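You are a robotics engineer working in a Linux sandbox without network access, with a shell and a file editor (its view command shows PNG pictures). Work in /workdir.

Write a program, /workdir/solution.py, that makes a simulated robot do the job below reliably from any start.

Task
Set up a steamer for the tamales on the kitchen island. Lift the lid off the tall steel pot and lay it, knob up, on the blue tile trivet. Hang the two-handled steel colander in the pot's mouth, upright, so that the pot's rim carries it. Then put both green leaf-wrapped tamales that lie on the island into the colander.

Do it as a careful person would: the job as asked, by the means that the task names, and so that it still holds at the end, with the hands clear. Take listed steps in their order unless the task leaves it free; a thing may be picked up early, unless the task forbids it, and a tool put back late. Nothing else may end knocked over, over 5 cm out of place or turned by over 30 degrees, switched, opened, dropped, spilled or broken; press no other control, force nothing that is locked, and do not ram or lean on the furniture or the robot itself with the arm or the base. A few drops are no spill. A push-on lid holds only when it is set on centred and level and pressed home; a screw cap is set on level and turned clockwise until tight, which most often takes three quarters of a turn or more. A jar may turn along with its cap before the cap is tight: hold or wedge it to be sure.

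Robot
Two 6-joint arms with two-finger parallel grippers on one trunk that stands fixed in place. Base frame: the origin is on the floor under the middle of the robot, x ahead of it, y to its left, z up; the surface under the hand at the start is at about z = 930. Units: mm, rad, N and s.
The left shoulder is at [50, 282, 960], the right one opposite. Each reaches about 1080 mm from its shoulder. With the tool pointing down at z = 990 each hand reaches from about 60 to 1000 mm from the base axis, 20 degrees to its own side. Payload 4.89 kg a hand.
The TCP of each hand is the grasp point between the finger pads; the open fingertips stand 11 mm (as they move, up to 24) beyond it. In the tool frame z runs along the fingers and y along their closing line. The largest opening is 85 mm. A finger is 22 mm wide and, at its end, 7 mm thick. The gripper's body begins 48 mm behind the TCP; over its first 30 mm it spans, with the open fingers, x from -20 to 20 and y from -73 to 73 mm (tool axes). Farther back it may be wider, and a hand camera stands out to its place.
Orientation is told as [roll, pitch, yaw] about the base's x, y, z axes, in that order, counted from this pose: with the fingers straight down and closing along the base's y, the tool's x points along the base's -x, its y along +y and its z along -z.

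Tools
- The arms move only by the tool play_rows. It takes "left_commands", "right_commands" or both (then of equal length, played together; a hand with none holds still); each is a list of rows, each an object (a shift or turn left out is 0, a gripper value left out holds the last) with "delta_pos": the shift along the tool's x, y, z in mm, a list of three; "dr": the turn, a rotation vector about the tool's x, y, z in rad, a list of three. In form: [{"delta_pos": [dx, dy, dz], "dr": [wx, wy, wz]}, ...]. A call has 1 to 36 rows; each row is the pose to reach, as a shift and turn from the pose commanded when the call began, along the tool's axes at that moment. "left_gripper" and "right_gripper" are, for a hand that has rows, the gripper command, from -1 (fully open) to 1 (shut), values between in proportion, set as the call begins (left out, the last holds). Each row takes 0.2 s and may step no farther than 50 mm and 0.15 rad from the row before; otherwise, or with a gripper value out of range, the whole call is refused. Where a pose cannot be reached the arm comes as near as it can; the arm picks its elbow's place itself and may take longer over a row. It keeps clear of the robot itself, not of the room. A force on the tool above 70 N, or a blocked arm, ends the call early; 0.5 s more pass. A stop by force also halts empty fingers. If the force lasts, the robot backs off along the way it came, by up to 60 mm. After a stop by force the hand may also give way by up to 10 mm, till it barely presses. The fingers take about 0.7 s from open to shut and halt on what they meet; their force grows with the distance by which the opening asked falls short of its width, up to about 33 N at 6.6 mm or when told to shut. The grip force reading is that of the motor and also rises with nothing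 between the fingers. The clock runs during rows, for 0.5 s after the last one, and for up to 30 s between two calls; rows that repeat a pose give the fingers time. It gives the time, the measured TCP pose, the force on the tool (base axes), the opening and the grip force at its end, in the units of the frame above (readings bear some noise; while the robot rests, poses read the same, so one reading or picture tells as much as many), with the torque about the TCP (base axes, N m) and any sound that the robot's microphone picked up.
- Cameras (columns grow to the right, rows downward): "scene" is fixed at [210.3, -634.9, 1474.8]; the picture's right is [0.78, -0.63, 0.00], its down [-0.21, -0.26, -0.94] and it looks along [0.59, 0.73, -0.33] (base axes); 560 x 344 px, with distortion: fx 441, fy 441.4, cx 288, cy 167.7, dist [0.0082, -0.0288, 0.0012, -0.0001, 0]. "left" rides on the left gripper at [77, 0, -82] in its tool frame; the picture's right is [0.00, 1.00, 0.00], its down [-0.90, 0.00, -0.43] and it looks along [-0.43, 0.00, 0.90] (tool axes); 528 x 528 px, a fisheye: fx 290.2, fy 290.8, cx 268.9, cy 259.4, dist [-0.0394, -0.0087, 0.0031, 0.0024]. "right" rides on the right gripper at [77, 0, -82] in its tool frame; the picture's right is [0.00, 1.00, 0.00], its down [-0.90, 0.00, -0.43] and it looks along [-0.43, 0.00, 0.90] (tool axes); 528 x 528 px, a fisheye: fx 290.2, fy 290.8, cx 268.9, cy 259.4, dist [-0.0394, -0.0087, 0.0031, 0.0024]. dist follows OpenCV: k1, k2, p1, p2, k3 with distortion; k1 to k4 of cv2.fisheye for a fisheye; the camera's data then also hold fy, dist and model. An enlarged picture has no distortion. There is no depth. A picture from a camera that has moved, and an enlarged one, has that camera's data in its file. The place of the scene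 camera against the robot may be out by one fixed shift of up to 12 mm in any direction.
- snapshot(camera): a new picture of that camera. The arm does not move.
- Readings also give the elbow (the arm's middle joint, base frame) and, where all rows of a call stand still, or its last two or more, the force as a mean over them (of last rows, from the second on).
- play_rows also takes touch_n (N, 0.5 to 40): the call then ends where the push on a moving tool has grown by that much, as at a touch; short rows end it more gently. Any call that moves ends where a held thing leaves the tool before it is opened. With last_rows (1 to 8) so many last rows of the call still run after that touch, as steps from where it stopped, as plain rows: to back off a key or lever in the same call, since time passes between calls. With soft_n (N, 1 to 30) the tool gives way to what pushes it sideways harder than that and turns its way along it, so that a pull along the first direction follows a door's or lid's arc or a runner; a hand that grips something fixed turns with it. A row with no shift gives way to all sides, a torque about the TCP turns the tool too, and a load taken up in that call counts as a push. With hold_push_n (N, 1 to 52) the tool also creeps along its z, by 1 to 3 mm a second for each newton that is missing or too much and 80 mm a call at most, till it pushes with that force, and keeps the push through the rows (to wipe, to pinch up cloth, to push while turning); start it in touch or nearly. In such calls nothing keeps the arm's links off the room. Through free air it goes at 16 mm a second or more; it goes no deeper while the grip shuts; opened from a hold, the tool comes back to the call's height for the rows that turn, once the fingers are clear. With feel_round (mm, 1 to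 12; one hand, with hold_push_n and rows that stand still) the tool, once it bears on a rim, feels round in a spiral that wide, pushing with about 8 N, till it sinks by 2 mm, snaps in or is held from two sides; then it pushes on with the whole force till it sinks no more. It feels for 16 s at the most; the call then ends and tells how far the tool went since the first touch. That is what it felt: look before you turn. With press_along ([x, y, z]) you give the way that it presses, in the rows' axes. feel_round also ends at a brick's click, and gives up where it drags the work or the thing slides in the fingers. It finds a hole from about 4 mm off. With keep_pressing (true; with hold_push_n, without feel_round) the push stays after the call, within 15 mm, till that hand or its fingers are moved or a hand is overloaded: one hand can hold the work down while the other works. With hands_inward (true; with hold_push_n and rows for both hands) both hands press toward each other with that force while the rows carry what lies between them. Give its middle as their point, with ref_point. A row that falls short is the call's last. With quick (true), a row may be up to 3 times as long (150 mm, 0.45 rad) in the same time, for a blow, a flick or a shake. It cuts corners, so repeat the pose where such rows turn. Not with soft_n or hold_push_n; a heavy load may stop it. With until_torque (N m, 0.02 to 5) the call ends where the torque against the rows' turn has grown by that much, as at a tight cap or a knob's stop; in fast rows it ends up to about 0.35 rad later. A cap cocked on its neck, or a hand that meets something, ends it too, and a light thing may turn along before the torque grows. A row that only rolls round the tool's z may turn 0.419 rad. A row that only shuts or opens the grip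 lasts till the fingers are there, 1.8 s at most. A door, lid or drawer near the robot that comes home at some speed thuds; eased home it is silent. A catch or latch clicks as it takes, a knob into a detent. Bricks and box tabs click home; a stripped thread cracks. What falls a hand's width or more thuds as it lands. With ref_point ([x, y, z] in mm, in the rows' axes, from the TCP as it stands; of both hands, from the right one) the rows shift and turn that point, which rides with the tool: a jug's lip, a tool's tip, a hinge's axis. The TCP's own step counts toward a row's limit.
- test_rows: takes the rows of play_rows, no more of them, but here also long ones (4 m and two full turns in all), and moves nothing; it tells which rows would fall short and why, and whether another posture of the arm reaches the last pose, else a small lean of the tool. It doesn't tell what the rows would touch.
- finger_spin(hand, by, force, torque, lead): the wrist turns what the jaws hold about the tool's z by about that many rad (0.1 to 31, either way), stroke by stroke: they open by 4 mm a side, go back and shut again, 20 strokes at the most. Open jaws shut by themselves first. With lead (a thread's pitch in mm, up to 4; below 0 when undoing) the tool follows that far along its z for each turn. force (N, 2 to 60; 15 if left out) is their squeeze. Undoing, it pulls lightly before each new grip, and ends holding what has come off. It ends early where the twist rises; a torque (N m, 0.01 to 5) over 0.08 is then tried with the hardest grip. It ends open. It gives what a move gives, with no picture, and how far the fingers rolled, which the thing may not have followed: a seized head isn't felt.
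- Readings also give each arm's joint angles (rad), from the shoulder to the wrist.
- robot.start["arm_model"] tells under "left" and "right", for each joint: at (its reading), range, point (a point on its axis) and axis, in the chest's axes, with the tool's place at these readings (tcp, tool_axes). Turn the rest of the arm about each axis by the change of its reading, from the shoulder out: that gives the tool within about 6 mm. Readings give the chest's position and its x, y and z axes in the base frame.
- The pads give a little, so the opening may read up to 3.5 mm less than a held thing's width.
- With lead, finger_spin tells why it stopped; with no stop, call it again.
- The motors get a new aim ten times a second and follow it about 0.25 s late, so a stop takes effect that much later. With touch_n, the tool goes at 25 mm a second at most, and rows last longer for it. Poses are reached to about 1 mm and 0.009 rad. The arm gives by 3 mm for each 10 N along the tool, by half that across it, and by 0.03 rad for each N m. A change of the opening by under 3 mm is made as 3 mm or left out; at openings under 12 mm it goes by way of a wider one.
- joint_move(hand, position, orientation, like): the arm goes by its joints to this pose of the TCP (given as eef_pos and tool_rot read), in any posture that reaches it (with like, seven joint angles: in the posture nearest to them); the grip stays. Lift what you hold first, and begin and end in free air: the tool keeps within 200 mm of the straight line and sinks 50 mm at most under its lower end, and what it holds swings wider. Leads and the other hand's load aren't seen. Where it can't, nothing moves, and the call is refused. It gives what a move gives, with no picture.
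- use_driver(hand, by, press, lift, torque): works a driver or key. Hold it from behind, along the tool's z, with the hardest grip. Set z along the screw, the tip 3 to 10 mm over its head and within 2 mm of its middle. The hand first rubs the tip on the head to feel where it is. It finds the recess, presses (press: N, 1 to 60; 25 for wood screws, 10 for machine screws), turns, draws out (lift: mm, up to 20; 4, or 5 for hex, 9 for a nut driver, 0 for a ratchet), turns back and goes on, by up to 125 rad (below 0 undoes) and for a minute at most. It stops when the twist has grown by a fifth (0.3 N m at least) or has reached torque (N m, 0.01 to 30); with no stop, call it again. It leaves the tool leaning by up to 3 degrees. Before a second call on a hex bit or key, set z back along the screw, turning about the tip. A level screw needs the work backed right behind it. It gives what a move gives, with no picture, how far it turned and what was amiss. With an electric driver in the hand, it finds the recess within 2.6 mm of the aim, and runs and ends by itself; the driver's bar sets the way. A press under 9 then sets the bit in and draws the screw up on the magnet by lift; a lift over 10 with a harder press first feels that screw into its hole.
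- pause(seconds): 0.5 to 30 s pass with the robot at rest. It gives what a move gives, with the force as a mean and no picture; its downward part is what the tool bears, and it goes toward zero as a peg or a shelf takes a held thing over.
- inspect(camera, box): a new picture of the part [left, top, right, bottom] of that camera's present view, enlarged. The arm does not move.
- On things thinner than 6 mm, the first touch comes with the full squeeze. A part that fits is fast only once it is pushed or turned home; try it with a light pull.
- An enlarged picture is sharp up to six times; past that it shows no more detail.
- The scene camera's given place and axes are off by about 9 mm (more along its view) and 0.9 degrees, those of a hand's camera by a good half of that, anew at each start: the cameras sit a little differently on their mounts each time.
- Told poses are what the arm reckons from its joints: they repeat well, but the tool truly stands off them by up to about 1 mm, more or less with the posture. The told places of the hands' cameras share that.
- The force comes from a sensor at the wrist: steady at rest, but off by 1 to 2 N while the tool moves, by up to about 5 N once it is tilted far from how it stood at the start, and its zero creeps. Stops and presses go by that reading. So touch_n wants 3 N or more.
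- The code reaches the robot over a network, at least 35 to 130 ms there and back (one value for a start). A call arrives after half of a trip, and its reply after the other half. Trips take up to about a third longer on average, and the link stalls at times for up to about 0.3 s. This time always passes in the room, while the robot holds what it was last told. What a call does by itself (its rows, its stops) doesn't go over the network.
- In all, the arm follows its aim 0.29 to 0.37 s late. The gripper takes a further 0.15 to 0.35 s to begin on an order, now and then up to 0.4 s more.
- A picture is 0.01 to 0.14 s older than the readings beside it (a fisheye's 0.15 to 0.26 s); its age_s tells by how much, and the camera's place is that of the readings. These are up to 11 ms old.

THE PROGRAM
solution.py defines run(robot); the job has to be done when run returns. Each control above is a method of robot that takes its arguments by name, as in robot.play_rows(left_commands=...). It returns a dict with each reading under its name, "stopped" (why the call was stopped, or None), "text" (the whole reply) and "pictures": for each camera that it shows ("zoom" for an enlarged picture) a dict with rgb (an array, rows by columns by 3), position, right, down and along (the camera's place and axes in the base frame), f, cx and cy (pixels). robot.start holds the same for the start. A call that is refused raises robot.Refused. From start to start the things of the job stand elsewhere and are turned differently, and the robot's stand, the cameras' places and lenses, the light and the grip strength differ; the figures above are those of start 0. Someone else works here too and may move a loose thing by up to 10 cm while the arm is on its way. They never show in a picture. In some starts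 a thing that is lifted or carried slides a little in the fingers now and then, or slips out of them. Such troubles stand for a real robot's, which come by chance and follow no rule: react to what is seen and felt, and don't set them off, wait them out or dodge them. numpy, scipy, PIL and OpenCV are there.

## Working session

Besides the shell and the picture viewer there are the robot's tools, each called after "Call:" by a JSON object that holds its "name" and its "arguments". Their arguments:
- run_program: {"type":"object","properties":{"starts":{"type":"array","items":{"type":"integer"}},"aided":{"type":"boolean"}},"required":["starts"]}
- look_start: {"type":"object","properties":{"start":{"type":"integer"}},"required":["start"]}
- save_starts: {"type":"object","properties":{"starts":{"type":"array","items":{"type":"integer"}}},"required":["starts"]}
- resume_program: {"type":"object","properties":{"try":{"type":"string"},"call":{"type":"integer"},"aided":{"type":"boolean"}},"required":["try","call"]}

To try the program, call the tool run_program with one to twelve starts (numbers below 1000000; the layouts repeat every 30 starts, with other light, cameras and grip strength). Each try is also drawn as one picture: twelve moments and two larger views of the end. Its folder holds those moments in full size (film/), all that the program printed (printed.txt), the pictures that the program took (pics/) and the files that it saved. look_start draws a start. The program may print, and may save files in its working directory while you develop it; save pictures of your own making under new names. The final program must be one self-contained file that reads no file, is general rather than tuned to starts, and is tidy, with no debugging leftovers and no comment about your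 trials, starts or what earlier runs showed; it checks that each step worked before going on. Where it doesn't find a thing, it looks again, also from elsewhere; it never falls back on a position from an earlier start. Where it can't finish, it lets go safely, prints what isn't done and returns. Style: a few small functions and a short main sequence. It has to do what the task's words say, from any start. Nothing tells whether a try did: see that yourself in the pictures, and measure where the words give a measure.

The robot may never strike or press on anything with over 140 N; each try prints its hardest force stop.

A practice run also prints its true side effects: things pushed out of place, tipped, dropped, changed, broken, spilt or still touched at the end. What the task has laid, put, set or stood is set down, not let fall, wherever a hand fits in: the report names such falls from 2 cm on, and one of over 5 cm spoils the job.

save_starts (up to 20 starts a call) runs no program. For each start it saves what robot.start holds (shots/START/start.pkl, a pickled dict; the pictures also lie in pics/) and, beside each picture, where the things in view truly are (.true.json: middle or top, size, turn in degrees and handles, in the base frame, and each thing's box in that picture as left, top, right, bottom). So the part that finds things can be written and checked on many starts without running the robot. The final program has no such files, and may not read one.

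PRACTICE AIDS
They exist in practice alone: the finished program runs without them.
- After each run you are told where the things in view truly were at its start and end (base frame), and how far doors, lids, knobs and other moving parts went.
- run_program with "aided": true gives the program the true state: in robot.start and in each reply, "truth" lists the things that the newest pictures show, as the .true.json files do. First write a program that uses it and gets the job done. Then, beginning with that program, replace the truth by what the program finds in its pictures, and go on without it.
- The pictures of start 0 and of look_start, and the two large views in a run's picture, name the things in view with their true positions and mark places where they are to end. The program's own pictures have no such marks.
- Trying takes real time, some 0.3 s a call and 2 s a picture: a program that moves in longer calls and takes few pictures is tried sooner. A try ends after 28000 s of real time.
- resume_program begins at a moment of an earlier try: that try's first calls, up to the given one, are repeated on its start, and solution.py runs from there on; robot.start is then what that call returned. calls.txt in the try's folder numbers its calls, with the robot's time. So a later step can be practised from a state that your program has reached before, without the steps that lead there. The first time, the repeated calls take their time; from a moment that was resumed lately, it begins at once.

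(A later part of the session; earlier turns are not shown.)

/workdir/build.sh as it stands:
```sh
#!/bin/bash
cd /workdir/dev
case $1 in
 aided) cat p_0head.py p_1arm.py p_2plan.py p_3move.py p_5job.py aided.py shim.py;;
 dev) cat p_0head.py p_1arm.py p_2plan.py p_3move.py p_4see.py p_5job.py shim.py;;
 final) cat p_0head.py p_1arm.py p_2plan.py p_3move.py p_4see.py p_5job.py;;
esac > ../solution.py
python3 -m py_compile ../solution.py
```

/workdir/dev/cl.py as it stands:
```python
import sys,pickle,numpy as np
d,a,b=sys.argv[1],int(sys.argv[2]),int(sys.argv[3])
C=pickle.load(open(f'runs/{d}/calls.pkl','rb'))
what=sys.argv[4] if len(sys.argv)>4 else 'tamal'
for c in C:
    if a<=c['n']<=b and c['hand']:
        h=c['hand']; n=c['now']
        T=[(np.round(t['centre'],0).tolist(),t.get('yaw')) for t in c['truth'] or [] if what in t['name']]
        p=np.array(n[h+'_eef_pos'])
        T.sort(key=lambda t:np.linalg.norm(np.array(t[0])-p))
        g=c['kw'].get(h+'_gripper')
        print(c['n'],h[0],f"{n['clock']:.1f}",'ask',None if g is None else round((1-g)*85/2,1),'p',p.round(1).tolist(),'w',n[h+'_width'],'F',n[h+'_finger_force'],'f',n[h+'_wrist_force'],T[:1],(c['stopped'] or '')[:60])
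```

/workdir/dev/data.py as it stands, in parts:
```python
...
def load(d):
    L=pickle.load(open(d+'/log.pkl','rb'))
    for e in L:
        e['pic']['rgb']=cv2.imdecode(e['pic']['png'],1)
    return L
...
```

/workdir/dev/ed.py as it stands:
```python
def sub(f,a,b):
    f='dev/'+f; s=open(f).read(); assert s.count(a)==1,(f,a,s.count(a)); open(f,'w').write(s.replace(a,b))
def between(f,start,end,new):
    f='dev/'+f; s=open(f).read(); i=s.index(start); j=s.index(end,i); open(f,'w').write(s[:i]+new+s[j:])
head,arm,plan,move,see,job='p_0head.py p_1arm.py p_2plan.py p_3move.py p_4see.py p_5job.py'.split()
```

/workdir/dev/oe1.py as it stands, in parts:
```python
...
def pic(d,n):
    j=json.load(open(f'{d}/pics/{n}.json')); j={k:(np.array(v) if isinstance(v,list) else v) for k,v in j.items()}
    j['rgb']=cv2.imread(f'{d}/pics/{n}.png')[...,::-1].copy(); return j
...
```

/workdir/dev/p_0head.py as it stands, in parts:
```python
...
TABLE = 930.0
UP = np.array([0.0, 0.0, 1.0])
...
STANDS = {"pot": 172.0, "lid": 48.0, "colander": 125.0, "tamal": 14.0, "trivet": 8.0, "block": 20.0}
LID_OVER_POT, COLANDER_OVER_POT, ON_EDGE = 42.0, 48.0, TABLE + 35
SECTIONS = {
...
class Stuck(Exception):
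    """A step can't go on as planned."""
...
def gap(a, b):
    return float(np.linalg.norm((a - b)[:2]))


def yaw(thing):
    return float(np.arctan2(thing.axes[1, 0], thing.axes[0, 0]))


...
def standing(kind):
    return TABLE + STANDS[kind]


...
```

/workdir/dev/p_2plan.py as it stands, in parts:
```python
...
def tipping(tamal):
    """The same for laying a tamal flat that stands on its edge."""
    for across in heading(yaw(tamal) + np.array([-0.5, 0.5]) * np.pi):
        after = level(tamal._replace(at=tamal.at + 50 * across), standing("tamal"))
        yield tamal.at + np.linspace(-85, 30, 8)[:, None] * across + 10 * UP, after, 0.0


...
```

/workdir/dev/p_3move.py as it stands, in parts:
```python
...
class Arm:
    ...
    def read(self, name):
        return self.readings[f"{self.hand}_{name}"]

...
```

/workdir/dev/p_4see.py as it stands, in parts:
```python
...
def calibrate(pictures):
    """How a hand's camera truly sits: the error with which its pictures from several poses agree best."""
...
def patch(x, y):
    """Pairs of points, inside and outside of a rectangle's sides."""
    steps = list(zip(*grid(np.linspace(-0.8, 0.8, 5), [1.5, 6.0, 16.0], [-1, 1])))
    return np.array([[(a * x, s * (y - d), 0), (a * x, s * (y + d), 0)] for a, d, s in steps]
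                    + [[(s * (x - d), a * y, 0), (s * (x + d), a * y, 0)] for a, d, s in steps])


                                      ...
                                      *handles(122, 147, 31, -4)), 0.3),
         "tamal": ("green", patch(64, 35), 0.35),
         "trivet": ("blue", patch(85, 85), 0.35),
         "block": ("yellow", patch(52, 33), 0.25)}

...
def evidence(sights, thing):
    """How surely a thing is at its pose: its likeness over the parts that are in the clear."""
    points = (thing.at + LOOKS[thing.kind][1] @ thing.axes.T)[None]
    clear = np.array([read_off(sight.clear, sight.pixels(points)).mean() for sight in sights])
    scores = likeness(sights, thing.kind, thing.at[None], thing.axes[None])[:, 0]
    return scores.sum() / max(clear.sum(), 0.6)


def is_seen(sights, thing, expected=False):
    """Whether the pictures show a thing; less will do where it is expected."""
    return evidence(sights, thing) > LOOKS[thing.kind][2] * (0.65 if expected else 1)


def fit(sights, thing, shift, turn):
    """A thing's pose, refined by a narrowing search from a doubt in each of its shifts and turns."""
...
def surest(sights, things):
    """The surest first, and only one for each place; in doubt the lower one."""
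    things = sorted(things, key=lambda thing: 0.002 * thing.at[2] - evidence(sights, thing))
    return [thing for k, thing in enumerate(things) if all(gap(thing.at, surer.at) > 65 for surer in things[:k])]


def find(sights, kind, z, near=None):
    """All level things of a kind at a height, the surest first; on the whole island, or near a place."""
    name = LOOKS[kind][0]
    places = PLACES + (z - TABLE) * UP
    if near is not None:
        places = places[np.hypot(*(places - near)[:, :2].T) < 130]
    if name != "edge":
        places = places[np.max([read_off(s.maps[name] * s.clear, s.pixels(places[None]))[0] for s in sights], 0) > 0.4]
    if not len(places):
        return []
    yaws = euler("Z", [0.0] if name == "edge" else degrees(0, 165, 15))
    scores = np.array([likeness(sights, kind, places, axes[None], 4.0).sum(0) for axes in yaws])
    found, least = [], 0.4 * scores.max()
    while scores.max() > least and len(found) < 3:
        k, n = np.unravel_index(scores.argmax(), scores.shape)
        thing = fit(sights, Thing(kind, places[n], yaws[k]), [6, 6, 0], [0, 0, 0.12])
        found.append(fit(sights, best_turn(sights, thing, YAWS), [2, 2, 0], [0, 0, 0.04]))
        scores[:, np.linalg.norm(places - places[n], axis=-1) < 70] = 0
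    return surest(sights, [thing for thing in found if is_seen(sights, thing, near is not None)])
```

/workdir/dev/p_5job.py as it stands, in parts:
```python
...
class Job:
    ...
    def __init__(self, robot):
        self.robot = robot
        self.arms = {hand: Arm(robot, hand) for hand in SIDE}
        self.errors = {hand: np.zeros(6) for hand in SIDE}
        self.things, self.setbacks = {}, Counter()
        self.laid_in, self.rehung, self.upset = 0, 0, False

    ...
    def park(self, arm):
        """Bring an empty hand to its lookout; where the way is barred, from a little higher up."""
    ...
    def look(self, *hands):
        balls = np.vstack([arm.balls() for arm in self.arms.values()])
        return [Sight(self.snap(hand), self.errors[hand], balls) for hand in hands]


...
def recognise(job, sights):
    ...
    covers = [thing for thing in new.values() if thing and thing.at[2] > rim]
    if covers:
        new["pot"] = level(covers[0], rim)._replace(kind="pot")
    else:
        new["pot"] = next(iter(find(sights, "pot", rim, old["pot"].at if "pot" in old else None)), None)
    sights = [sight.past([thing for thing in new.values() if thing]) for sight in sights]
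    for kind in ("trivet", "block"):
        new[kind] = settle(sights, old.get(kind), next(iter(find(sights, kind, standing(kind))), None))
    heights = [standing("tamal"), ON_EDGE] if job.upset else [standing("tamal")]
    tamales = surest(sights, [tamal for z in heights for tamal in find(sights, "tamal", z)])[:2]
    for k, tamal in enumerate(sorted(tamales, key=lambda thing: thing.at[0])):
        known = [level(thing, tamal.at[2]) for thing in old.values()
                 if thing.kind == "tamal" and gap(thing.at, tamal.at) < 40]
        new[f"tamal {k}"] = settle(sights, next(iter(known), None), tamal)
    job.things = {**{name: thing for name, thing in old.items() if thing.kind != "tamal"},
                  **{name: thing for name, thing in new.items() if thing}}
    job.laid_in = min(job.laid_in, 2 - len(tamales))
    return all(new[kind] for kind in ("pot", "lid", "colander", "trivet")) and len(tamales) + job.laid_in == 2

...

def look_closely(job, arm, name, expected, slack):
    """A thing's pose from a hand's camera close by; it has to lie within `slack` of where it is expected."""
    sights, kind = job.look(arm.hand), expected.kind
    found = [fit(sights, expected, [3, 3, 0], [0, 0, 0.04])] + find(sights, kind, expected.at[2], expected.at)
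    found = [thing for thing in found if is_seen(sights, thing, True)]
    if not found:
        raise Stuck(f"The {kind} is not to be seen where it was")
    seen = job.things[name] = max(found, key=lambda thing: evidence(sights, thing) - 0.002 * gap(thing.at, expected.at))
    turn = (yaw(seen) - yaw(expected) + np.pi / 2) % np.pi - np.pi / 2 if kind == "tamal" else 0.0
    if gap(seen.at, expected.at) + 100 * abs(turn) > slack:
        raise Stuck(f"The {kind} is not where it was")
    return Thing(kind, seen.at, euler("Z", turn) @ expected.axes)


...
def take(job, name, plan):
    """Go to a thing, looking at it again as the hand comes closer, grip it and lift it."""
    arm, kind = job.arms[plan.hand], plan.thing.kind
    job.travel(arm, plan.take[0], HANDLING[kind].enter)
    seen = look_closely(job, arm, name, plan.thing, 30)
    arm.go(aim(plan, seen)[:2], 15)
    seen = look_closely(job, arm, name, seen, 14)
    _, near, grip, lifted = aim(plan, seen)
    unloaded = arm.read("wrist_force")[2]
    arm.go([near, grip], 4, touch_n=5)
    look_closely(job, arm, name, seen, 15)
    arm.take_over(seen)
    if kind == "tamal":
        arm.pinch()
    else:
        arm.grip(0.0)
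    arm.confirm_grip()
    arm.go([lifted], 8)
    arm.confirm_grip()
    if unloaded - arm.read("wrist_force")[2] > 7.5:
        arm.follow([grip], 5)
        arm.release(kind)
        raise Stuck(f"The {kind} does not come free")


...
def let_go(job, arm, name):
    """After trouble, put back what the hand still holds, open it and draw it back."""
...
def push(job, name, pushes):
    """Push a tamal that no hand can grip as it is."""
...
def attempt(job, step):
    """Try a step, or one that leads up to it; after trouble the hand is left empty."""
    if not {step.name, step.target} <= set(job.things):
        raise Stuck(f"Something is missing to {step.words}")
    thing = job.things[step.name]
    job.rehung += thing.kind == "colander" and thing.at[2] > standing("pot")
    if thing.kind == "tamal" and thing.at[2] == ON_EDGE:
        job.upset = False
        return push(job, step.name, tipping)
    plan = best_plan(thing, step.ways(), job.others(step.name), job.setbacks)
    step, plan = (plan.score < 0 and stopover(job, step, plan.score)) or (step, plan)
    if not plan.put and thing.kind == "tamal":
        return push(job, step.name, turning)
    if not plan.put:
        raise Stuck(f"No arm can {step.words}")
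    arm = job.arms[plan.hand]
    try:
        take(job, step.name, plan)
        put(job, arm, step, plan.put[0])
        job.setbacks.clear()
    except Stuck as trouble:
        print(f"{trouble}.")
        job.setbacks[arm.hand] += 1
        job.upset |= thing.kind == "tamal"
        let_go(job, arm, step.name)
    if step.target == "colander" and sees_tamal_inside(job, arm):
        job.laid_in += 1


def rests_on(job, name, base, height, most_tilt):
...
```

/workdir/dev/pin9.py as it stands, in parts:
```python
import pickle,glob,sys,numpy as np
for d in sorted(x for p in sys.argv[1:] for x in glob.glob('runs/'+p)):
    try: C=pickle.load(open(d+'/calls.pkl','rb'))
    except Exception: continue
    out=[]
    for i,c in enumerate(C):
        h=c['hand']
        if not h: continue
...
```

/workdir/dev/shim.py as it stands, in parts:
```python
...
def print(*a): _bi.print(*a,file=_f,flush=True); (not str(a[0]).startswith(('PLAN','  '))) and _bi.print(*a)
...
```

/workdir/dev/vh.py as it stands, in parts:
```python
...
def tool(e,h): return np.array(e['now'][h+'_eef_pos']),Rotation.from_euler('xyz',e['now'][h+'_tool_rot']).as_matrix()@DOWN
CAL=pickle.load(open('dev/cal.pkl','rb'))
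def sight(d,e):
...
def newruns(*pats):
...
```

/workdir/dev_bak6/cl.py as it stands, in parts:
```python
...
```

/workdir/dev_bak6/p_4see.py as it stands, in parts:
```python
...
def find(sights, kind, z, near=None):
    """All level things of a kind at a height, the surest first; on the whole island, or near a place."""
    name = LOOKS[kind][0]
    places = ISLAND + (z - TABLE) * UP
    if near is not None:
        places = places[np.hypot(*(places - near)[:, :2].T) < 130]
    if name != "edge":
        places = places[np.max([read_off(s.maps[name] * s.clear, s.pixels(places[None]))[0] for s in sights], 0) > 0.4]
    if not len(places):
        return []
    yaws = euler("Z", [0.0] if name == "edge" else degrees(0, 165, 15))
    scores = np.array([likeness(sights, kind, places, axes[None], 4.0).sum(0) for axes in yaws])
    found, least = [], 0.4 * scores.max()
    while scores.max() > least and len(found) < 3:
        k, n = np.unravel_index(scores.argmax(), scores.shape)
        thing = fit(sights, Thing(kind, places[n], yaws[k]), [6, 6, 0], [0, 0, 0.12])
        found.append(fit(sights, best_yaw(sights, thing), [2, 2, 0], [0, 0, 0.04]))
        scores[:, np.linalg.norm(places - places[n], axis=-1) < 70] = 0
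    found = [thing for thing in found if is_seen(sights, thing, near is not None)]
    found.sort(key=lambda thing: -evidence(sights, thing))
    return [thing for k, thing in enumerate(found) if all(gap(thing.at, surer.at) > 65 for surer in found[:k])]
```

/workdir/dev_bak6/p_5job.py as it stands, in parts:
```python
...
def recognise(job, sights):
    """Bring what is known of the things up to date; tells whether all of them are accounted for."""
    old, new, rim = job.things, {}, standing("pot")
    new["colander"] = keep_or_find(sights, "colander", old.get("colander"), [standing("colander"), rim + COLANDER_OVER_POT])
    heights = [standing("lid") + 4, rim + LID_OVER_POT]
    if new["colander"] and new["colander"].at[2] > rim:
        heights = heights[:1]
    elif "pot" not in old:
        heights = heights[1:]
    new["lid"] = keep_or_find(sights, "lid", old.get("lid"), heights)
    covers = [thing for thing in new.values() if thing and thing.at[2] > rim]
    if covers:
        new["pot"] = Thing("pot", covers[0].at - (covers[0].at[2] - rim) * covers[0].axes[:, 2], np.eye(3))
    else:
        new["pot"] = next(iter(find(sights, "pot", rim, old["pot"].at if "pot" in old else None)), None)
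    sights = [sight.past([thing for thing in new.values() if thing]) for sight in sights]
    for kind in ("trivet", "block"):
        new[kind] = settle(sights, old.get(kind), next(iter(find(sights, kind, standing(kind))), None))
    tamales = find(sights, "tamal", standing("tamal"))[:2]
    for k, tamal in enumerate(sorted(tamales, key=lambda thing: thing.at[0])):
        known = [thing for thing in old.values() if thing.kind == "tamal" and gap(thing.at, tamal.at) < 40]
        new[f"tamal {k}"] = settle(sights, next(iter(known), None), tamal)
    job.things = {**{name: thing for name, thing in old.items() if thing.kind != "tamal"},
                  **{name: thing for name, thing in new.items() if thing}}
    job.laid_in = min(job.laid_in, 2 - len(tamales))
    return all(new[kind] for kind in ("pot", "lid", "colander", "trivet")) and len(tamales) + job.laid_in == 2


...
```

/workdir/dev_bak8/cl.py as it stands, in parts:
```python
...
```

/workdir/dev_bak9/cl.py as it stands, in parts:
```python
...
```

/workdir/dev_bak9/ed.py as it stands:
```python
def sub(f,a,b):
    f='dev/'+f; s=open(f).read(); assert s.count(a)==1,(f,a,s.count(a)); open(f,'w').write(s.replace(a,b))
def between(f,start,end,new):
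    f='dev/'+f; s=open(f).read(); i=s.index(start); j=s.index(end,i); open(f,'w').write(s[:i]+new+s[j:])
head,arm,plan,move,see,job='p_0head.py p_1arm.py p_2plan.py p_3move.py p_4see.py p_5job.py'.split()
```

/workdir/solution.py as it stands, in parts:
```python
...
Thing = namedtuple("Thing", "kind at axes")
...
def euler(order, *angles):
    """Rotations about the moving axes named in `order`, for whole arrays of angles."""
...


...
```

```bash
cd /workdir && rm -rf dev_bak10 && mkdir dev_bak10 && cp dev/p_*.py dev/shim.py dev_bak10/ && python3 - <<'EOF'
exec(open('dev/ed.py').read())
sub(head,'42.0, 48.0, TABLE + 35','42.0, 48.0, TABLE + 60')
sub(see,'''         "tamal": ("green", patch(64, 35), 0.35),
''','''         "tamal": ("green", patch(64, 35), 0.35),
         "tamal on edge": ("green", patch(64, 14), 0.8),
''')
sub(plan,'* across + 10 * UP, after, 0.0','* across - 15 * UP, after, 0.0')
sub(job,'self.laid_in, self.rehung, self.upset = 0, 0, False','self.laid_in, self.rehung = 0, 0')
sub(job,'''    heights = [standing("tamal"), ON_EDGE] if job.upset else [standing("tamal")]
    tamales = surest(sights, [tamal for z in heights for tamal in find(sights, "tamal", z)])[:2]
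''','''    tamales = find(sights, "tamal", standing("tamal"))[:2]
''')
sub(job,'''    found = [thing for thing in found if is_seen(sights, thing, True)]
    if not found:
        raise Stuck(f"The {kind} is not to be seen where it was")
    seen = job.things[name] = max(found, key=lambda thing: evidence(sights, thing) - 0.002 * gap(thing.at, expected.at))
''','''    if kind == "tamal":
        found += find(sights, "tamal on edge", ON_EDGE, expected.at)
    found = [thing for thing in found if is_seen(sights, thing, True)]
    if not found:
        raise Stuck(f"The {kind} is not to be seen where it was")
    seen = max(found, key=lambda thing: evidence(sights, thing) - 0.002 * gap(thing.at, expected.at))
    job.things[name] = seen._replace(kind=kind)
    if seen.kind != kind:
        raise Stuck("The tamal stands on its edge")
''')
sub(job,'''    if thing.kind == "tamal" and thing.at[2] == ON_EDGE:
        job.upset = False
        return push(job, step.name, tipping)
''','')
sub(job,'(plan.score < 0 and stopover','(plan.score < -4 and stopover')
sub(job,'''        job.upset |= thing.kind == "tamal"
        let_go(job, arm, step.name)
    if step.target''','''        let_go(job, arm, step.name)
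    if job.things[step.name].at[2] == ON_EDGE:
        job.park(arm)
        push(job, step.name, tipping)
    elif step.target''')
sub(see,'''    """The surest first, and only one for each place; in doubt the lower one."""
    things = sorted(things, key=lambda thing: 0.002 * thing.at[2] - evidence(sights, thing))''','''    """The surest first, and only one for each place."""
    things = sorted(things, key=lambda thing: -evidence(sights, thing))''')
EOF
grep -n "surest\|ON_EDGE" dev/p_*.py
cat > dev/oe3.py <<'EOF'
exec(open('dev/vh.py').read())
D=newruns(*sys.argv[1:])
for d in D:
    if (d,'right') not in CAL: continue
    out=[]
    for e in load(d):
        if e['tag']!='at tamal': continue
        s=sight(d,e); p,R=tool(e,e['cam']); near=p+(p[2]-944)*R[:,2]
        f=find([s],'tamal',TABLE+14,near)
        f=min(f,key=lambda t:gap(t.at,near)) if f else None
        g=find([s],'tamal on edge',ON_EDGE,f.at if f else near)
        ef=evidence([s],f) if f else 0
        eg=max([evidence([s],t)-0.002*gap(t.at,f.at if f else near) for t in g],default=0)
        out.append(f"{ef:.2f}"+(f"/{eg:.2f}[{e['n']}]" if g else ''))
    print(d[5:],' '.join(out),flush=True)
EOF
(python3 dev/oe3.py '068_*' '070_*' '081_*' > /tmp/oe_a.txt & python3 dev/oe3.py '067_*' '074_*' '077_*' > /tmp/oe_b.txt; wait); cat /tmp/oe_a.txt /tmp/oe_b.txt
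```

```text
dev/p_0head.py:25:LID_OVER_POT, COLANDER_OVER_POT, ON_EDGE = 42.0, 48.0, TABLE + 60
dev/p_4see.py:200:def surest(sights, things):
dev/p_4see.py:201:    """The surest first, and only one for each place."""
dev/p_4see.py:207:    """All level things of a kind at a height, the surest first; on the whole island, or near a place."""
dev/p_4see.py:224:    return surest(sights, [thing for thing in found if is_seen(sights, thing, near is not None)])
dev/p_5job.py:127:        found += find(sights, "tamal on edge", ON_EDGE, expected.at)
dev/p_5job.py:292:    if job.things[step.name].at[2] == ON_EDGE:
068_start100 0.87/0.59[77] 0.92/0.64[80] 0.89/0.57[109] 0.95/0.70[112] 0.83/0.58[133] 0.90/0.58[136] 0.86/0.54[165] 0.83/0.58[168]
068_start101 0.82 0.79/0.60[93] 0.83/0.69[96] 0.86/0.61[124] 0.93/0.66[127]
068_start103 0.91/0.59[79] 0.92/0.75[82] 0.84/0.57[112] 0.89/0.71[115] 0.37/0.73[155] 0.41/0.85[170] 0.33/0.81[187] 0.38/0.79[206]
068_start104 0.82/0.63[77] 0.84/0.63[80] 0.85/0.60[118] 0.94/0.66[121]
068_start107 0.88/0.58[77] 0.93/0.63[80] 0.81/0.61[109] 0.86/0.70[112]
068_start108 0.90/0.62[77] 0.91/0.62[80] 0.89/0.61[109] 0.88/0.71[112] 0.91/0.58[138] 0.91/0.65[141]
068_start90 0.80 0.81/0.79[92] 0.79/0.59[120] 0.86/0.73[123] 0.85 0.89/0.67[152]
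068_start91 0.78/0.59[91] 0.82/0.64[94] 0.87/0.55[123] 0.91/0.63[126] 0.86/0.62[153] 0.86/0.72[156]
068_start93 0.84/0.58[78] 0.88/0.75[81] 0.83/0.59[109] 0.90/0.61[112]
068_start95 0.89/0.59[78] 0.88/0.74[81] 0.89 0.90/0.76[113]
068_start97 0.86 0.89/0.75[81] 0.95/0.64[109] 0.90/0.60[112] 0.87 0.89/0.76[141]
068_start98 0.83/0.62[76] 0.85/0.68[79] 0.83/0.61[108] 0.92/0.65[111] 0.80/0.58[139] 0.89/0.68[142]
070_start102 0.88/0.56[77] 0.86/0.75[80] 0.86/0.54[109] 0.90/0.60[112]
070_start103 0.89/0.60[77] 0.91/0.74[80] 0.81/0.60[105] 0.90/0.74[108] 0.72 0.88/0.48[151] 0.87/0.58[178] 0.91/0.69[181] 0.86/0.64[210] 0.86/0.68[213]
070_start105 0.89/0.62[77] 0.95/0.69[80] 0.90/0.53[109] 0.92/0.66[112]
070_start106 0.78/0.64[78] 0.84/0.64[81] 0.81/0.63[109] 0.81 0.87/0.70[129]
070_start109 0.92/0.56[77] 0.94/0.71[80] 0.78 0.81/0.72[112] 0.81/0.62[138] 0.90/0.65[141]
070_start120 0.81 0.90/0.71[79] 0.82 0.82/0.80[110] 0.87/0.62[136] 0.93/0.74[139] 0.86/0.62[161] 0.95/0.76[164]
070_start127 0.89/0.58[78] 0.94/0.69[81] 0.82/0.55[125] 0.89/0.58[128]
070_start134 0.78 0.80/0.78[79] 0.87/0.51[117] 0.96/0.64[120]
070_start92 0.91 0.90/0.68[79] 0.85/0.60[107] 0.89/0.70[110]
070_start94 0.79 0.83/0.68[118] 0.67 0.55/0.69[149] 0.69/0.56[175] 0.88/0.73[178]
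070_start96 0.86/0.62[76] 0.81/0.72[79] 0.84/0.61[101] 0.91/0.69[104] 0.87/0.61[132] 0.87/0.62[135]
070_start99 0.90 0.90/0.64[80] 0.90/0.56[109] 0.89/0.61[112]
081_start237 0.92 0.92/0.69[81] 0.88/0.66[110] 0.88/0.58[113] 0.87/0.61[134] 0.91/0.56[137] 0.89/0.60[163] 0.91/0.72[166]
081_start238 0.87/0.61[91] 0.88/0.62[108] 0.94/0.59[111] 0.83 0.75/0.58[142] 0.84/0.60[180] 0.91/0.65[183] 0.77/0.66[206] 0.85/0.68[209]
067_start60 0.80 0.85/0.72[79] 0.79/0.64[107] 0.84/0.70[110] 0.83/0.63[136] 0.90/0.71[139] 0.77/0.57[162] 0.86/0.72[165]
067_start62 0.84 0.89/0.79[79] 0.87/0.56[107] 0.91/0.70[110]
067_start64 0.79/0.55[78] 0.82/0.67[81] 0.69 0.78/0.71[112] 0.75/0.54[138] 0.77/0.75[141]
067_start65 0.80 0.87/0.74[81] 0.77 0.84/0.75[128]
067_start66 0.88/0.58[88] 0.92/0.59[91] 0.84/0.60[119] 0.90/0.56[122]
067_start69 0.83/0.56[79] 0.88/0.66[82] 0.90/0.58[111] 0.88/0.56[114]
067_start70 0.86/0.60[99] 0.91/0.71[102] 0.87/0.62[132] 0.86/0.70[135] 0.86/0.53[158] 0.90/0.64[161] 0.83/0.62[183] 0.83/0.75[186] 0.84/0.61[213] 0.82/0.67[216] 0.85/0.59[239] 0.85/0.61[242] 0.88/0.58[264] 0.85/0.72[267]
067_start71 0.85/0.60[78] 0.92/0.71[81] 0.82/0.52[123] 0.86/0.70[126]
067_start72 0.89/0.63[76] 0.88/0.70[79] 0.84/0.59[119] 0.85/0.61[122] 0.84/0.52[150] 0.91/0.62[153]
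067_start75 0.87 0.91/0.73[92] 0.91/0.53[122] 0.88/0.64[125]
067_start76 0.85 0.91/0.69[81] 0.84/0.62[109] 0.91/0.71[112]
067_start79 0.89 0.92/0.65[135] 0.75 0.82/0.69[167] 0.86 0.87/0.72[196]
074_start132 0.85/0.60[77] 0.88/0.56[80] 0.87/0.60[110] 0.92/0.61[113]
074_start135 0.89/0.60[77] 0.92/0.72[80] 0.92/0.55[110] 0.91/0.64[113]
074_start145 0.90 0.91/0.64[107] 0.90 0.90/0.61[148]
074_start175 0.90 0.91/0.57[107] 0.91 0.90/0.58[140]
074_start55 0.89 0.90/0.60[119] 0.91 0.92/0.54[152]
074_start85 0.91 0.91/0.66[128] 0.89 0.91/0.65[161]
077_start175 0.91 0.91/0.58[107] 0.90 0.91/0.61[140]
077_start205 0.91 0.93/0.66[107] 0.90 0.94/0.55[148]
077_start30 0.82 0.89/0.75[184] 0.80/0.66[212] 0.85/0.74[215] 0.86/0.59[241] 0.92/0.64[244]
077_start325 0.90 0.92/0.66[109] 0.89 0.87/0.58[142]
077_start355 0.92 0.94/0.58[134] 0.92/0.56[164] 0.90/0.56[167]
077_start37 0.84/0.63[90] 0.89/0.68[93] 0.74/0.60[121] 0.86/0.57[124]
077_start44 0.86/0.62[76] 0.91/0.67[79] 0.88/0.58[117] 0.96/0.61[120] 0.86/0.57[145] 0.89/0.61[148]
077_start85 0.90 0.91/0.66[128] 0.65 0.70
```

```bash
cd /workdir && python3 - <<'EOF'
exec(open('dev/ed.py').read())
sub(see,'patch(64, 14), 0.8)','patch(64, 14), 0.7)')
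between(job,'def look_closely','    turn = (yaw(seen)','''def look_closely(job, arm, name, expected, slack, maybe_on_edge=False):
    """A thing's pose from a hand's camera close by; it has to lie within `slack` of where it is expected."""
    sights, kind = job.look(arm.hand), expected.kind
    found = [fit(sights, expected, [3, 3, 0], [0, 0, 0.04])] + find(sights, kind, expected.at[2], expected.at)
    if maybe_on_edge:
        found += find(sights, "tamal on edge", ON_EDGE, expected.at)
    found = [thing for thing in found if is_seen(sights, thing, True)]
    if not found:
        raise Stuck(f"The {kind} is not to be seen where it was")
    seen = max(found, key=lambda thing: evidence(sights, thing) - 0.002 * np.linalg.norm(thing.at - expected.at))
    job.things[name] = seen._replace(kind=kind)
    if seen.kind != kind:
        raise Stuck("The tamal stands on its edge")
''')
sub(job,'look_closely(job, arm, name, plan.thing, 30)','look_closely(job, arm, name, plan.thing, 30, maybe_on_edge=kind == "tamal")')
# surest has one caller left: fold it in
between(see,'def surest','def find(','')
sub(see,'''    return surest(sights, [thing for thing in found if is_seen(sights, thing, near is not None)])
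''','''    found = [thing for thing in found if is_seen(sights, thing, near is not None)]
    found.sort(key=lambda thing: -evidence(sights, thing))
    return [thing for k, thing in enumerate(found) if all(gap(thing.at, surer.at) > 65 for surer in found[:k])]
''')
EOF
diff dev_bak10/p_5job.py dev/p_5job.py; diff dev_bak10/p_4see.py dev/p_4see.py
cat > dev/oe4.py <<'EOF'
exec(open('dev/oe1.py').read().split("if __name__")[0])
print(calibrate([pic('runs/080_start238',n) for n in ('000_left','003_left','007_left')]).tolist())
print(calibrate([pic('runs/080_start238',n) for n in ('000_right','011_right','015_right')]).tolist())
EOF
python3 dev/oe4.py; sed -n 120,150p runs/080_start238/calls.txt | tr '\n' ';'; cat runs/069_start103/trace.txt | cut -c1-200; head -3 runs/069_start103/calls.txt
```

```text
11c11
<         self.laid_in, self.rehung, self.upset = 0, 0, False
---
>         self.laid_in, self.rehung = 0, 0
82,83c82
<     heights = [standing("tamal"), ON_EDGE] if job.upset else [standing("tamal")]
<     tamales = surest(sights, [tamal for z in heights for tamal in find(sights, "tamal", z)])[:2]
---
>     tamales = find(sights, "tamal", standing("tamal"))[:2]
123c122
< def look_closely(job, arm, name, expected, slack):
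---
> def look_closely(job, arm, name, expected, slack, maybe_on_edge=False):
126a126,127
>     if maybe_on_edge:
>         found += find(sights, "tamal on edge", ON_EDGE, expected.at)
130c131,134
<     seen = job.things[name] = max(found, key=lambda thing: evidence(sights, thing) - 0.002 * gap(thing.at, expected.at))
---
>     seen = max(found, key=lambda thing: evidence(sights, thing) - 0.002 * np.linalg.norm(thing.at - expected.at))
>     job.things[name] = seen._replace(kind=kind)
>     if seen.kind != kind:
>         raise Stuck("The tamal stands on its edge")
147c151
<     seen = look_closely(job, arm, name, plan.thing, 30)
---
>     seen = look_closely(job, arm, name, plan.thing, 30, maybe_on_edge=kind == "tamal")
273,275d276
<     if thing.kind == "tamal" and thing.at[2] == ON_EDGE:
<         job.upset = False
<         return push(job, step.name, tipping)
277c278
<     step, plan = (plan.score < 0 and stopover(job, step, plan.score)) or (step, plan)
---
>     step, plan = (plan.score < -4 and stopover(job, step, plan.score)) or (step, plan)
290d290
<         job.upset |= thing.kind == "tamal"
292c292,295
<     if step.target == "colander" and sees_tamal_inside(job, arm):
---
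>     if job.things[step.name].at[2] == ON_EDGE:
>         job.park(arm)
>         push(job, step.name, tipping)
>     elif step.target == "colander" and sees_tamal_inside(job, arm):
138a139
>          "tamal on edge": ("green", patch(64, 14), 0.7),
199,204d199
< def surest(sights, things):
<     """The surest first, and only one for each place; in doubt the lower one."""
<     things = sorted(things, key=lambda thing: 0.002 * thing.at[2] - evidence(sights, thing))
<     return [thing for k, thing in enumerate(things) if all(gap(thing.at, surer.at) > 65 for surer in things[:k])]
< 
< 
223c218,220
<     return surest(sights, [thing for thing in found if is_seen(sights, thing, near is not None)])
---
>     found = [thing for thing in found if is_seen(sights, thing, near is not None)]
>     found.sort(key=lambda thing: -evidence(sights, thing))
>     return [thing for k, thing in enumerate(found) if all(gap(thing.at, surer.at) > 65 for surer in found[:k])]
[-0.12665731164504498, -3.995921546282609, 15.466486080177312, 0.0006270013558786302, 0.006358974297960909, -0.009680963077391462]
[1.8247341465224258, -2.625022479550881, -3.4664799986543597, 0.010009409815124784, 0.007365952670900985, -0.003920036689540023]
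120 245.7 s snapshot;121 252.7 s play_rows;122 255.3 s play_rows;123 259.3 s play_rows;124 261.1 s play_rows;125 265.7 s play_rows;126 266.9 s pause;127 267.0 s snapshot;128 268.2 s pause;129 268.3 s snapshot;130 274.5 s play_rows;131 275.6 s pause;132 275.8 s snapshot;133 277.3 s play_rows;134 278.5 s pause;135 278.6 s snapshot;136 282.0 s play_rows;137 283.1 s pause;138 283.2 s snapshot;139 284.6 s play_rows;140 289.6 s play_rows;141 291.2 s play_rows;142 292.2 s play_rows;143 293.9 s play_rows;144 295.8 s play_rows;145 297.4 s pause;146 299.6 s play_rows;147 300.7 s play_rows;148 302.5 s play_rows;149 303.6 s pause;150 303.8 s snapshot;  [6] SURVEY True in=1 colander[852, 160, 1150] t0 e[2, 2, 0] 0.45 | pot[852, 160, 1102] t0 e[2, 2, 0] 0.15 | trivet[837, 445, 938] t0 e[0, 0, 0] 0.02 | lid[836, 446, 982] t0 e[1, 0, -4] 0.35 | block[
  [15] SURVEY True in=1 colander[853, 160, 1150] t0  0.46 | pot[853, 160, 1102] t0  0.16 | trivet[837, 445, 938] t0  0.01 | lid[837, 447, 982] t0  0.39 | block[531, 485, 950] t0  0.63 | tamal[652, -21
  [15] PLAN tamal left 11.3 [ 852.  159. 1109.]
  [19] CLOSE tamal[655, -214, 944] t0 
  [22] CLOSE tamal[655, -215, 944] t0 
  [25] CLOSE tamal[655, -215, 944] t0 
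  [35] LOAD tamal[854, 160, 1188] t0 e[2, 0, 1] -> colander[852, 159, 1150] t0 e[2, 1, 0]
    [37] stop stopped in row 18 (left hand): the force on the tool changed by as much as was asked; the 
  [42] INSIDE True
  [48] SURVEY True in=2 colander[853, 160, 1150] t0 e[3, 2, 0] 0.46 | pot[853, 160, 1102] t0 e[3, 2, 0] 0.23 | trivet[837, 445, 938] t0 e[0, 0, 0] 0.00 | lid[836, 440, 982] t7 e[0, -3, -4] 0.41 | bloc
  cpu 7
1 3.5 s play_rows
2 4.6 s pause
3 4.6 s snapshot
```

```bash
cd /workdir && cat > dev/x6.py <<'EOF'


def get_bearings(job):
    job.errors={"left":np.array([-0.127,-3.996,15.466,0.00063,0.00636,-0.00968]),"right":np.array([1.825,-2.625,-3.466,0.01,0.00737,-0.00392])}
    job.laid_in=1
    job.things={"colander":Thing("colander",np.array([895,85,1150.]),euler("Z",np.radians(48))),"pot":Thing("pot",np.array([895,85,1102.]),np.eye(3)),
      "trivet":Thing("trivet",np.array([697,368,938.]),np.eye(3)),"lid":Thing("lid",np.array([699,370,982.]),np.eye(3))}
EOF
./build.sh dev && cat dev/x6.py >> solution.py
```

```text
(no output)
```

Call:
{"name": "resume_program", "arguments": {"try": "080_start238", "call": 181, "aided": true}}

```text
start 238: the program ran to its end; ended at 606 s after 127 calls; force stops 0; side effects: tamal broken; picture: runs/084_start238/film.png
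truly, at the start (base frame, mm): stock pot lid middle [895.0, 85.0, 1123.0], turned -173.0 degrees; tile trivet middle [699.0, 370.0, 934.0], turned -105.0 degrees; colander middle [561.0, -59.0, 992.0], turned -90.0 degrees; stock pot middle [895.0, 85.0, 1016.0], turned -173.0 degrees; leaf-wrapped tamal middle [844.0, -267.0, 944.0], turned 170.0 degrees; leaf-wrapped tamal middle [1061.0, -195.0, 944.0], turned 80.0 degrees
truly, at the end (base frame, mm): stock pot lid middle [697.0, 367.0, 965.0], turned -110.0 degrees; tile trivet middle [699.0, 370.0, 934.0], turned -105.0 degrees; colander middle [895.0, 87.0, 1087.0], turned -109.0 degrees; stock pot middle [895.0, 85.0, 1016.0], turned -173.0 degrees; leaf-wrapped tamal middle [883.0, 84.0, 1077.0], turned -172.0 degrees; leaf-wrapped tamal middle [905.0, 87.0, 1101.0], turned 158.0 degrees
The tamal stands on its edge.
The right arm did not get there: stopped in row 16 (right hand): the held thing left the tool; the commanded pose is now the measured one.
The tamal stands on its edge.
```

```bash
cd /workdir && cut -c1-150 runs/084_start238/trace.txt; python3 dev/pin9.py '084_*'; python3 dev/cl.py 084_start238 0 130 tamal | cut -c1-210
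```

```text
  [4] SURVEY True in=1 colander[894, 84, 1150] t0 e[-1, -1, 0] 0.41 | pot[894, 84, 1102] t0 e[-1, -1, 0] 0.10 | trivet[697, 368, 938] t0 e[-2, -2, 0] 
  [4] PLAN tamal right 4.4 [ 891.   82. 1110.]
The tamal stands on its edge.
  [21] SURVEY True in=1 colander[893, 84, 1150] t0 e[-2, -1, 0] 0.38 | pot[893, 84, 1102] t0 e[-2, -1, 0] 0.14 | trivet[697, 368, 938] t0 e[-2, -2, 0]
  [21] PLAN tamal right 3.7 [ 890.   82. 1110.]
  [24] CLOSE tamal[1004, -193, 944] t0 e[1, -1, 0]
  [27] CLOSE tamal[1005, -193, 944] t0 e[2, -1, 0]
  [30] CLOSE tamal[1003, -190, 944] t0 e[0, 2, 0]
    [36] stop stopped in row 16 (right hand): the held thing left the tool; the commanded pose is now th
The right arm did not get there: stopped in row 16 (right hand): the held thing left the tool; the commanded pose is now the measured one.
  [42] INSIDE True
  [47] SURVEY True in=1 colander[894, 84, 1150] t0 e[-1, -3, 0] 0.35 | pot[894, 84, 1102] t0 e[-1, -1, 0] 0.12 | trivet[697, 368, 938] t0 e[-2, -2, 0]
  [47] PLAN tamal left 2.9 [ 891.   86. 1110.]
The tamal stands on its edge.
  [66] SURVEY True in=1 colander[893, 84, 1150] t0 e[-2, -3, 0] 0.37 | pot[893, 84, 1102] t0 e[-2, -1, 0] 0.10 | trivet[697, 368, 938] t0 e[-2, -2, 0]
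  [66] PLAN tamal left -9.0 [ 888.   86. 1116.]
  [66] PLAN tamal right 10.1 [600.   0. 948.]
  [69] CLOSE tamal[769, -330, 944] t0 e[1, 1, 0]
  [72] CLOSE tamal[768, -327, 944] t0 e[0, 4, 0]
  [75] CLOSE tamal[770, -330, 944] t0 e[2, 1, 0]
  [85] LOAD tamal[600, -1, 992] t1 e[-5, 3, 1]
    [87] stop stopped in row 11 (right hand): the force on the tool changed by as much as was asked; the
  [96] SURVEY True in=1 colander[893, 85, 1150] t0 e[-2, -2, 0] 0.37 | pot[893, 85, 1102] t0 e[-2, 0, 0] 0.09 | trivet[697, 368, 938] t0 e[-2, -2, 0] 
  [96] PLAN tamal left 10.1 [ 891.   86. 1109.]
  [99] CLOSE tamal[605, 0, 944] t0 e[-1, 2, 0]
  [102] CLOSE tamal[606, 0, 944] t0 e[0, 2, 0]
  [105] CLOSE tamal[606, -1, 944] t0 e[0, 1, 0]
  [115] LOAD tamal[893, 85, 1187] t0 e[-3, 1, 2] -> colander[894, 85, 1150] t0 e[-1, -2, 0]
    [117] stop stopped in row 17 (left hand): the held thing left the tool; the commanded pose is now the
  [122] INSIDE True
  [127] SURVEY True in=2 colander[894, 84, 1150] t0 e[-1, -3, 0] 0.41 | pot[894, 84, 1102] t0 e[-1, -1, 0] 0.11 | trivet[697, 368, 938] t0 e[-2, -2, 0
  cpu 18
084_start238 [32] 65.1/17>65.1/16 [77] 64.0/11>64.0/11 [107] 63.2/11>64.0/7
5 r 364.9 ask 85.0 p [963.2, -204.0, 1010.6] w 84.8 F 0.0 f [0.9, -0.3, 0.1] [([973.0, -162.0, 963.0], 45.0)] 
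9 r 369.8 ask 85.0 p [963.1, -204.3, 1010.8] w 84.8 F 0.0 f [1.1, -0.8, 0.2] [([973.0, -162.0, 963.0], 45.0)] 
10 r 370.8 ask None p [963.1, -204.3, 1010.8] w 84.8 F 0.0 f [1.1, -0.6, 0.5] [([973.0, -162.0, 963.0], 45.0)] 
11 r 372.6 ask None p [943.3, -229.6, 1061.9] w 84.8 F 0.0 f [1.3, -0.4, 0.2] [([973.0, -162.0, 963.0], 45.0)] 
12 r 376.6 ask 85.0 p [481.0, -401.1, 1399.5] w 84.8 F 0.1 f [1.6, -0.7, 0.2] [([973.0, -162.0, 963.0], 45.0)] 
13 r 381.1 ask 0.0 p [902.0, -108.8, 1044.4] w 0.0 F 34.6 f [0.9, -0.7, 0.6] [([973.0, -162.0, 963.0], 45.0)] 
14 r 383.7 ask None p [903.2, -108.8, 1001.0] w 0.0 F 34.3 f [0.5, -0.6, -0.1] [([973.0, -162.0, 963.0], 45.0)] 
15 r 389.1 ask None p [985.3, -188.8, 1001.1] w 0.0 F 34.8 f [1.1, -1.0, 0.0] [([1003.0, -192.0, 944.0], 45.0)] 
16 r 390.9 ask None p [973.0, -178.5, 1045.1] w 0.0 F 34.5 f [1.3, -0.2, 0.1] [([1003.0, -192.0, 944.0], 45.0)] 
17 r 395.3 ask 85.0 p [479.4, -399.1, 1399.0] w 85.3 F 0.2 f [1.8, -0.8, 0.4] [([885.0, 82.0, 1077.0], -173.0)] 
22 r 404.2 ask 85.0 p [975.6, -207.9, 1014.5] w 85.3 F 0.1 f [0.9, -0.5, 0.0] [([1003.0, -192.0, 944.0], 45.0)] 
25 r 408.1 ask None p [987.2, -206.4, 988.7] w 85.3 F 0.0 f [0.9, -0.7, 0.6] [([1003.0, -192.0, 944.0], 45.0)] 
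28 r 412.8 ask None p [1002.1, -194.3, 949.6] w 85.3 F 0.1 f [0.5, -0.6, 0.0] [([1003.0, -192.0, 944.0], 45.0)] 
31 r 415.4 ask 85.0 p [1001.8, -194.3, 945.2] w 85.3 F 0.0 f [1.2, -0.7, 0.8] [([1003.0, -192.0, 944.0], 45.0)] 
32 r 419.6 ask 61.5 p [1001.5, -194.1, 950.9] w 65.1 F 16.7 f [1.0, -0.6, -1.4] [([1004.0, -191.0, 944.0], 43.0)] 
33 r 421.2 ask 61.5 p [1001.6, -194.1, 951.3] w 65.1 F 16.1 f [0.9, -0.6, -1.4] [([1005.0, -191.0, 944.0], 43.0)] 
34 r 422.3 ask None p [1001.6, -194.1, 951.3] w 65.1 F 16.2 f [1.1, -0.6, -1.6] [([1005.0, -191.0, 944.0], 43.0)] 
35 r 423.9 ask None p [992.5, -194.8, 980.5] w 65.1 F 16.5 f [1.0, -0.8, -1.6] [([995.0, -192.0, 973.0], 43.0)] 
36 r 428.1 ask None p [830.9, -32.5, 1261.0] w 61.3 F 0.1 f [1.1, -0.8, -0.2] [([884.0, 83.0, 1078.0], -173.0)] stopped in row 16 (right hand): the held thing left the tool
38 r 431.7 ask 80.0 p [830.9, -32.7, 1261.3] w 80.5 F 0.0 f [1.2, -0.7, -0.3] [([884.0, 83.0, 1078.0], -173.0)] 
39 r 432.7 ask None p [830.9, -32.7, 1261.2] w 80.5 F 0.1 f [1.1, -0.6, -0.2] [([884.0, 83.0, 1078.0], -173.0)] 
40 r 434.5 ask None p [805.7, -51.5, 1311.9] w 80.5 F 0.0 f [0.6, -0.7, -0.3] [([884.0, 83.0, 1078.0], -173.0)] 
43 r 439.5 ask 85.0 p [479.7, -399.9, 1400.3] w 85.3 F 0.0 f [1.6, -0.5, 0.0] [([727.0, -335.0, 962.0], 96.0)] 
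48 l 449.5 ask 85.0 p [733.8, -294.2, 1010.5] w 85.3 F 0.1 f [-1.8, -1.2, -0.1] [([727.0, -335.0, 962.0], 96.0)] 
52 l 454.3 ask 85.0 p [733.7, -294.0, 1010.7] w 85.3 F 0.1 f [-1.6, -0.9, -0.6] [([727.0, -335.0, 962.0], 96.0)] 
53 l 455.3 ask None p [733.7, -294.0, 1010.7] w 85.3 F 0.1 f [-1.5, -1.1, -0.1] [([727.0, -335.0, 962.0], 96.0)] 
54 l 457.4 ask None p [725.0, -263.9, 1061.3] w 85.3 F 0.1 f [-1.1, -1.1, -1.6] [([727.0, -335.0, 962.0], 96.0)] 
55 l 462.6 ask 85.0 p [481.7, 401.1, 1399.6] w 85.3 F 0.0 f [0.1, -1.4, 0.7] [([884.0, 83.0, 1078.0], -173.0)] 
56 r 470.8 ask 0.0 p [609.4, -360.3, 1098.9] w 0.0 F 33.8 f [-0.4, -0.7, 0.2] [([727.0, -335.0, 962.0], 96.0)] 
57 r 472.6 ask 0.0 p [637.2, -342.5, 1046.7] w 0.0 F 34.4 f [-0.4, -0.9, -0.8] [([727.0, -335.0, 962.0], 96.0)] 
58 r 475.4 ask None p [637.7, -343.6, 1000.9] w 0.0 F 34.3 f [-0.3, -0.5, 0.3] [([727.0, -335.0, 962.0], 96.0)] 
59 r 481.1 ask None p [752.3, -331.3, 1001.3] w 0.0 F 34.0 f [-1.0, -0.7, -0.5] [([768.0, -331.0, 944.0], 95.0)] 
60 r 482.9 ask None p [736.4, -333.1, 1046.3] w 0.0 F 33.7 f [-0.9, -1.1, 0.0] [([768.0, -331.0, 944.0], 95.0)] 
61 r 491.1 ask 85.0 p [506.0, -409.2, 1355.4] w 84.8 F 0.1 f [1.6, -0.3, -0.6] [([768.0, -331.0, 944.0], 95.0)] 
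62 r 493.1 ask 85.0 p [480.1, -399.9, 1400.7] w 84.8 F 0.0 f [2.2, -0.7, -0.3] [([768.0, -331.0, 944.0], 95.0)] 
67 r 507.5 ask 85.0 p [765.0, -316.4, 1017.5] w 84.8 F 0.0 f [-0.5, -0.7, -0.5] [([768.0, -331.0, 944.0], 95.0)] 
70 r 510.5 ask None p [768.7, -324.3, 992.6] w 84.8 F 0.1 f [-0.2, 0.1, 0.3] [([768.0, -331.0, 944.0], 95.0)] 
73 r 515.5 ask None p [769.2, -325.8, 948.0] w 84.8 F 0.0 f [-0.3, -0.8, -0.4] [([768.0, -331.0, 944.0], 95.0)] 
76 r 518.2 ask 85.0 p [769.0, -325.8, 942.6] w 84.8 F 0.1 f [-0.9, -0.9, -0.1] [([768.0, -331.0, 944.0], 95.0)] 
77 r 523.1 ask 61.5 p [769.6, -326.0, 949.8] w 64.0 F 11.4 f [-1.0, -0.7, -2.5] [([770.0, -332.0, 944.0], 95.0)] 
78 r 524.7 ask 61.5 p [769.6, -326.1, 950.3] w 64.0 F 11.4 f [-1.0, -0.6, -2.3] [([770.0, -332.0, 945.0], 95.0)] 
79 r 525.7 ask None p [769.6, -326.1, 950.3] w 64.0 F 11.4 f [-0.7, -0.9, -2.5] [([770.0, -333.0, 945.0], 95.0)] 
80 r 527.3 ask None p [757.4, -325.8, 978.1] w 64.0 F 10.9 f [-0.4, -0.4, -2.7] [([758.0, -332.0, 973.0], 95.0)] 
81 r 531.5 ask None p [600.3, 0.0, 995.9] w 64.0 F 11.7 f [-0.4, -0.8, -1.6] [([605.0, -4.0, 991.0], 142.0)] 
86 r 535.2 ask None p [599.0, 1.8, 997.8] w 64.0 F 11.5 f [-0.6, -0.7, -2.3] [([604.0, -2.0, 993.0], 143.0)] 
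87 r 538.3 ask None p [600.7, 1.6, 949.6] w 64.0 F 11.3 f [-0.6, -0.5, -1.8] [([606.0, -2.0, 944.0], 142.0)] stopped in row 11 (right hand): the force on the tool change
88 r 540.3 ask 80.0 p [600.7, 1.6, 949.6] w 80.5 F 0.0 f [-0.6, -0.4, -0.1] [([606.0, -2.0, 944.0], 142.0)] 
89 r 541.4 ask None p [600.7, 1.6, 949.7] w 80.5 F 0.0 f [-0.8, -0.7, 0.1] [([606.0, -2.0, 944.0], 142.0)] 
90 r 543.4 ask None p [582.5, 8.4, 1014.3] w 80.5 F 0.0 f [-0.6, -0.9, -0.3] [([606.0, -2.0, 944.0], 142.0)] 
91 r 551.6 ask 85.0 p [493.9, -387.4, 1375.4] w 85.3 F 0.1 f [1.9, -0.5, -0.1] [([606.0, -2.0, 944.0], 142.0)] 
92 r 553.0 ask 85.0 p [480.1, -399.8, 1399.7] w 85.3 F 0.1 f [1.9, 0.2, -0.3] [([606.0, -2.0, 944.0], 142.0)] 
97 l 561.1 ask 85.0 p [581.7, 19.2, 1014.3] w 85.3 F 0.0 f [-0.5, -0.4, 0.9] [([606.0, -2.0, 944.0], 142.0)] 
100 l 563.9 ask None p [592.2, 12.8, 991.0] w 85.3 F 0.1 f [-0.6, -1.1, 0.3] [([606.0, -2.0, 944.0], 142.0)] 
103 l 568.5 ask None p [603.8, 1.8, 949.5] w 85.3 F 0.1 f [-0.6, -1.1, 0.4] [([606.0, -2.0, 944.0], 142.0)] 
106 l 571.3 ask 85.0 p [603.7, 1.8, 945.1] w 85.3 F 0.0 f [-0.9, -1.1, 0.3] [([606.0, -2.0, 944.0], 142.0)] 
107 l 575.5 ask 61.5 p [603.7, 1.7, 951.6] w 63.2 F 10.7 f [-1.0, -1.3, -1.4] [([608.0, -3.0, 944.0], 139.0)] 
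108 l 577.1 ask 61.5 p [603.8, 1.6, 951.6] w 64.0 F 6.7 f [-0.7, -1.3, -0.6] [([608.0, -3.0, 944.0], 139.0)] 
109 l 578.1 ask None p [603.8, 1.6, 951.6] w 64.0 F 6.8 f [-0.2, -1.4, -0.5] [([608.0, -3.0, 944.0], 139.0)] 
110 l 579.8 ask None p [594.1, 1.7, 980.1] w 63.7 F 6.5 f [-0.8, -1.3, -2.7] [([598.0, -3.0, 973.0], 139.0)] 
111 l 585.4 ask None p [891.0, 86.1, 1193.1] w 63.7 F 6.0 f [-0.3, -1.3, -1.1] [([896.0, 84.0, 1185.0], 162.0)] 
116 l 589.7 ask None p [890.9, 87.1, 1193.7] w 63.7 F 6.1 f [-1.0, -1.0, -1.1] [([897.0, 85.0, 1186.0], 162.0)] 
117 l 593.6 ask None p [892.3, 86.1, 1114.5] w 62.9 F 3.9 f [0.3, -0.8, 3.2] [([898.0, 84.0, 1104.0], 158.0)] stopped in row 17 (left hand): the held thing left the tool;
118 l 595.6 ask 80.0 p [892.3, 86.1, 1114.1] w 80.7 F 0.1 f [-0.2, -0.7, 0.7] [([905.0, 87.0, 1101.0], 158.0)] 
119 l 596.6 ask None p [892.3, 86.1, 1114.1] w 80.7 F 0.1 f [-0.4, -0.7, 0.6] [([905.0, 87.0, 1101.0], 158.0)] 
120 l 598.6 ask None p [853.7, 97.6, 1172.4] w 80.7 F 0.0 f [0.4, -1.4, -0.1] [([905.0, 87.0, 1101.0], 158.0)] 
123 l 603.7 ask 85.0 p [480.9, 400.1, 1402.0] w 85.3 F 0.1 f [0.1, -1.7, 0.3] [([883.0, 84.0, 1077.0], -172.0)] 
```

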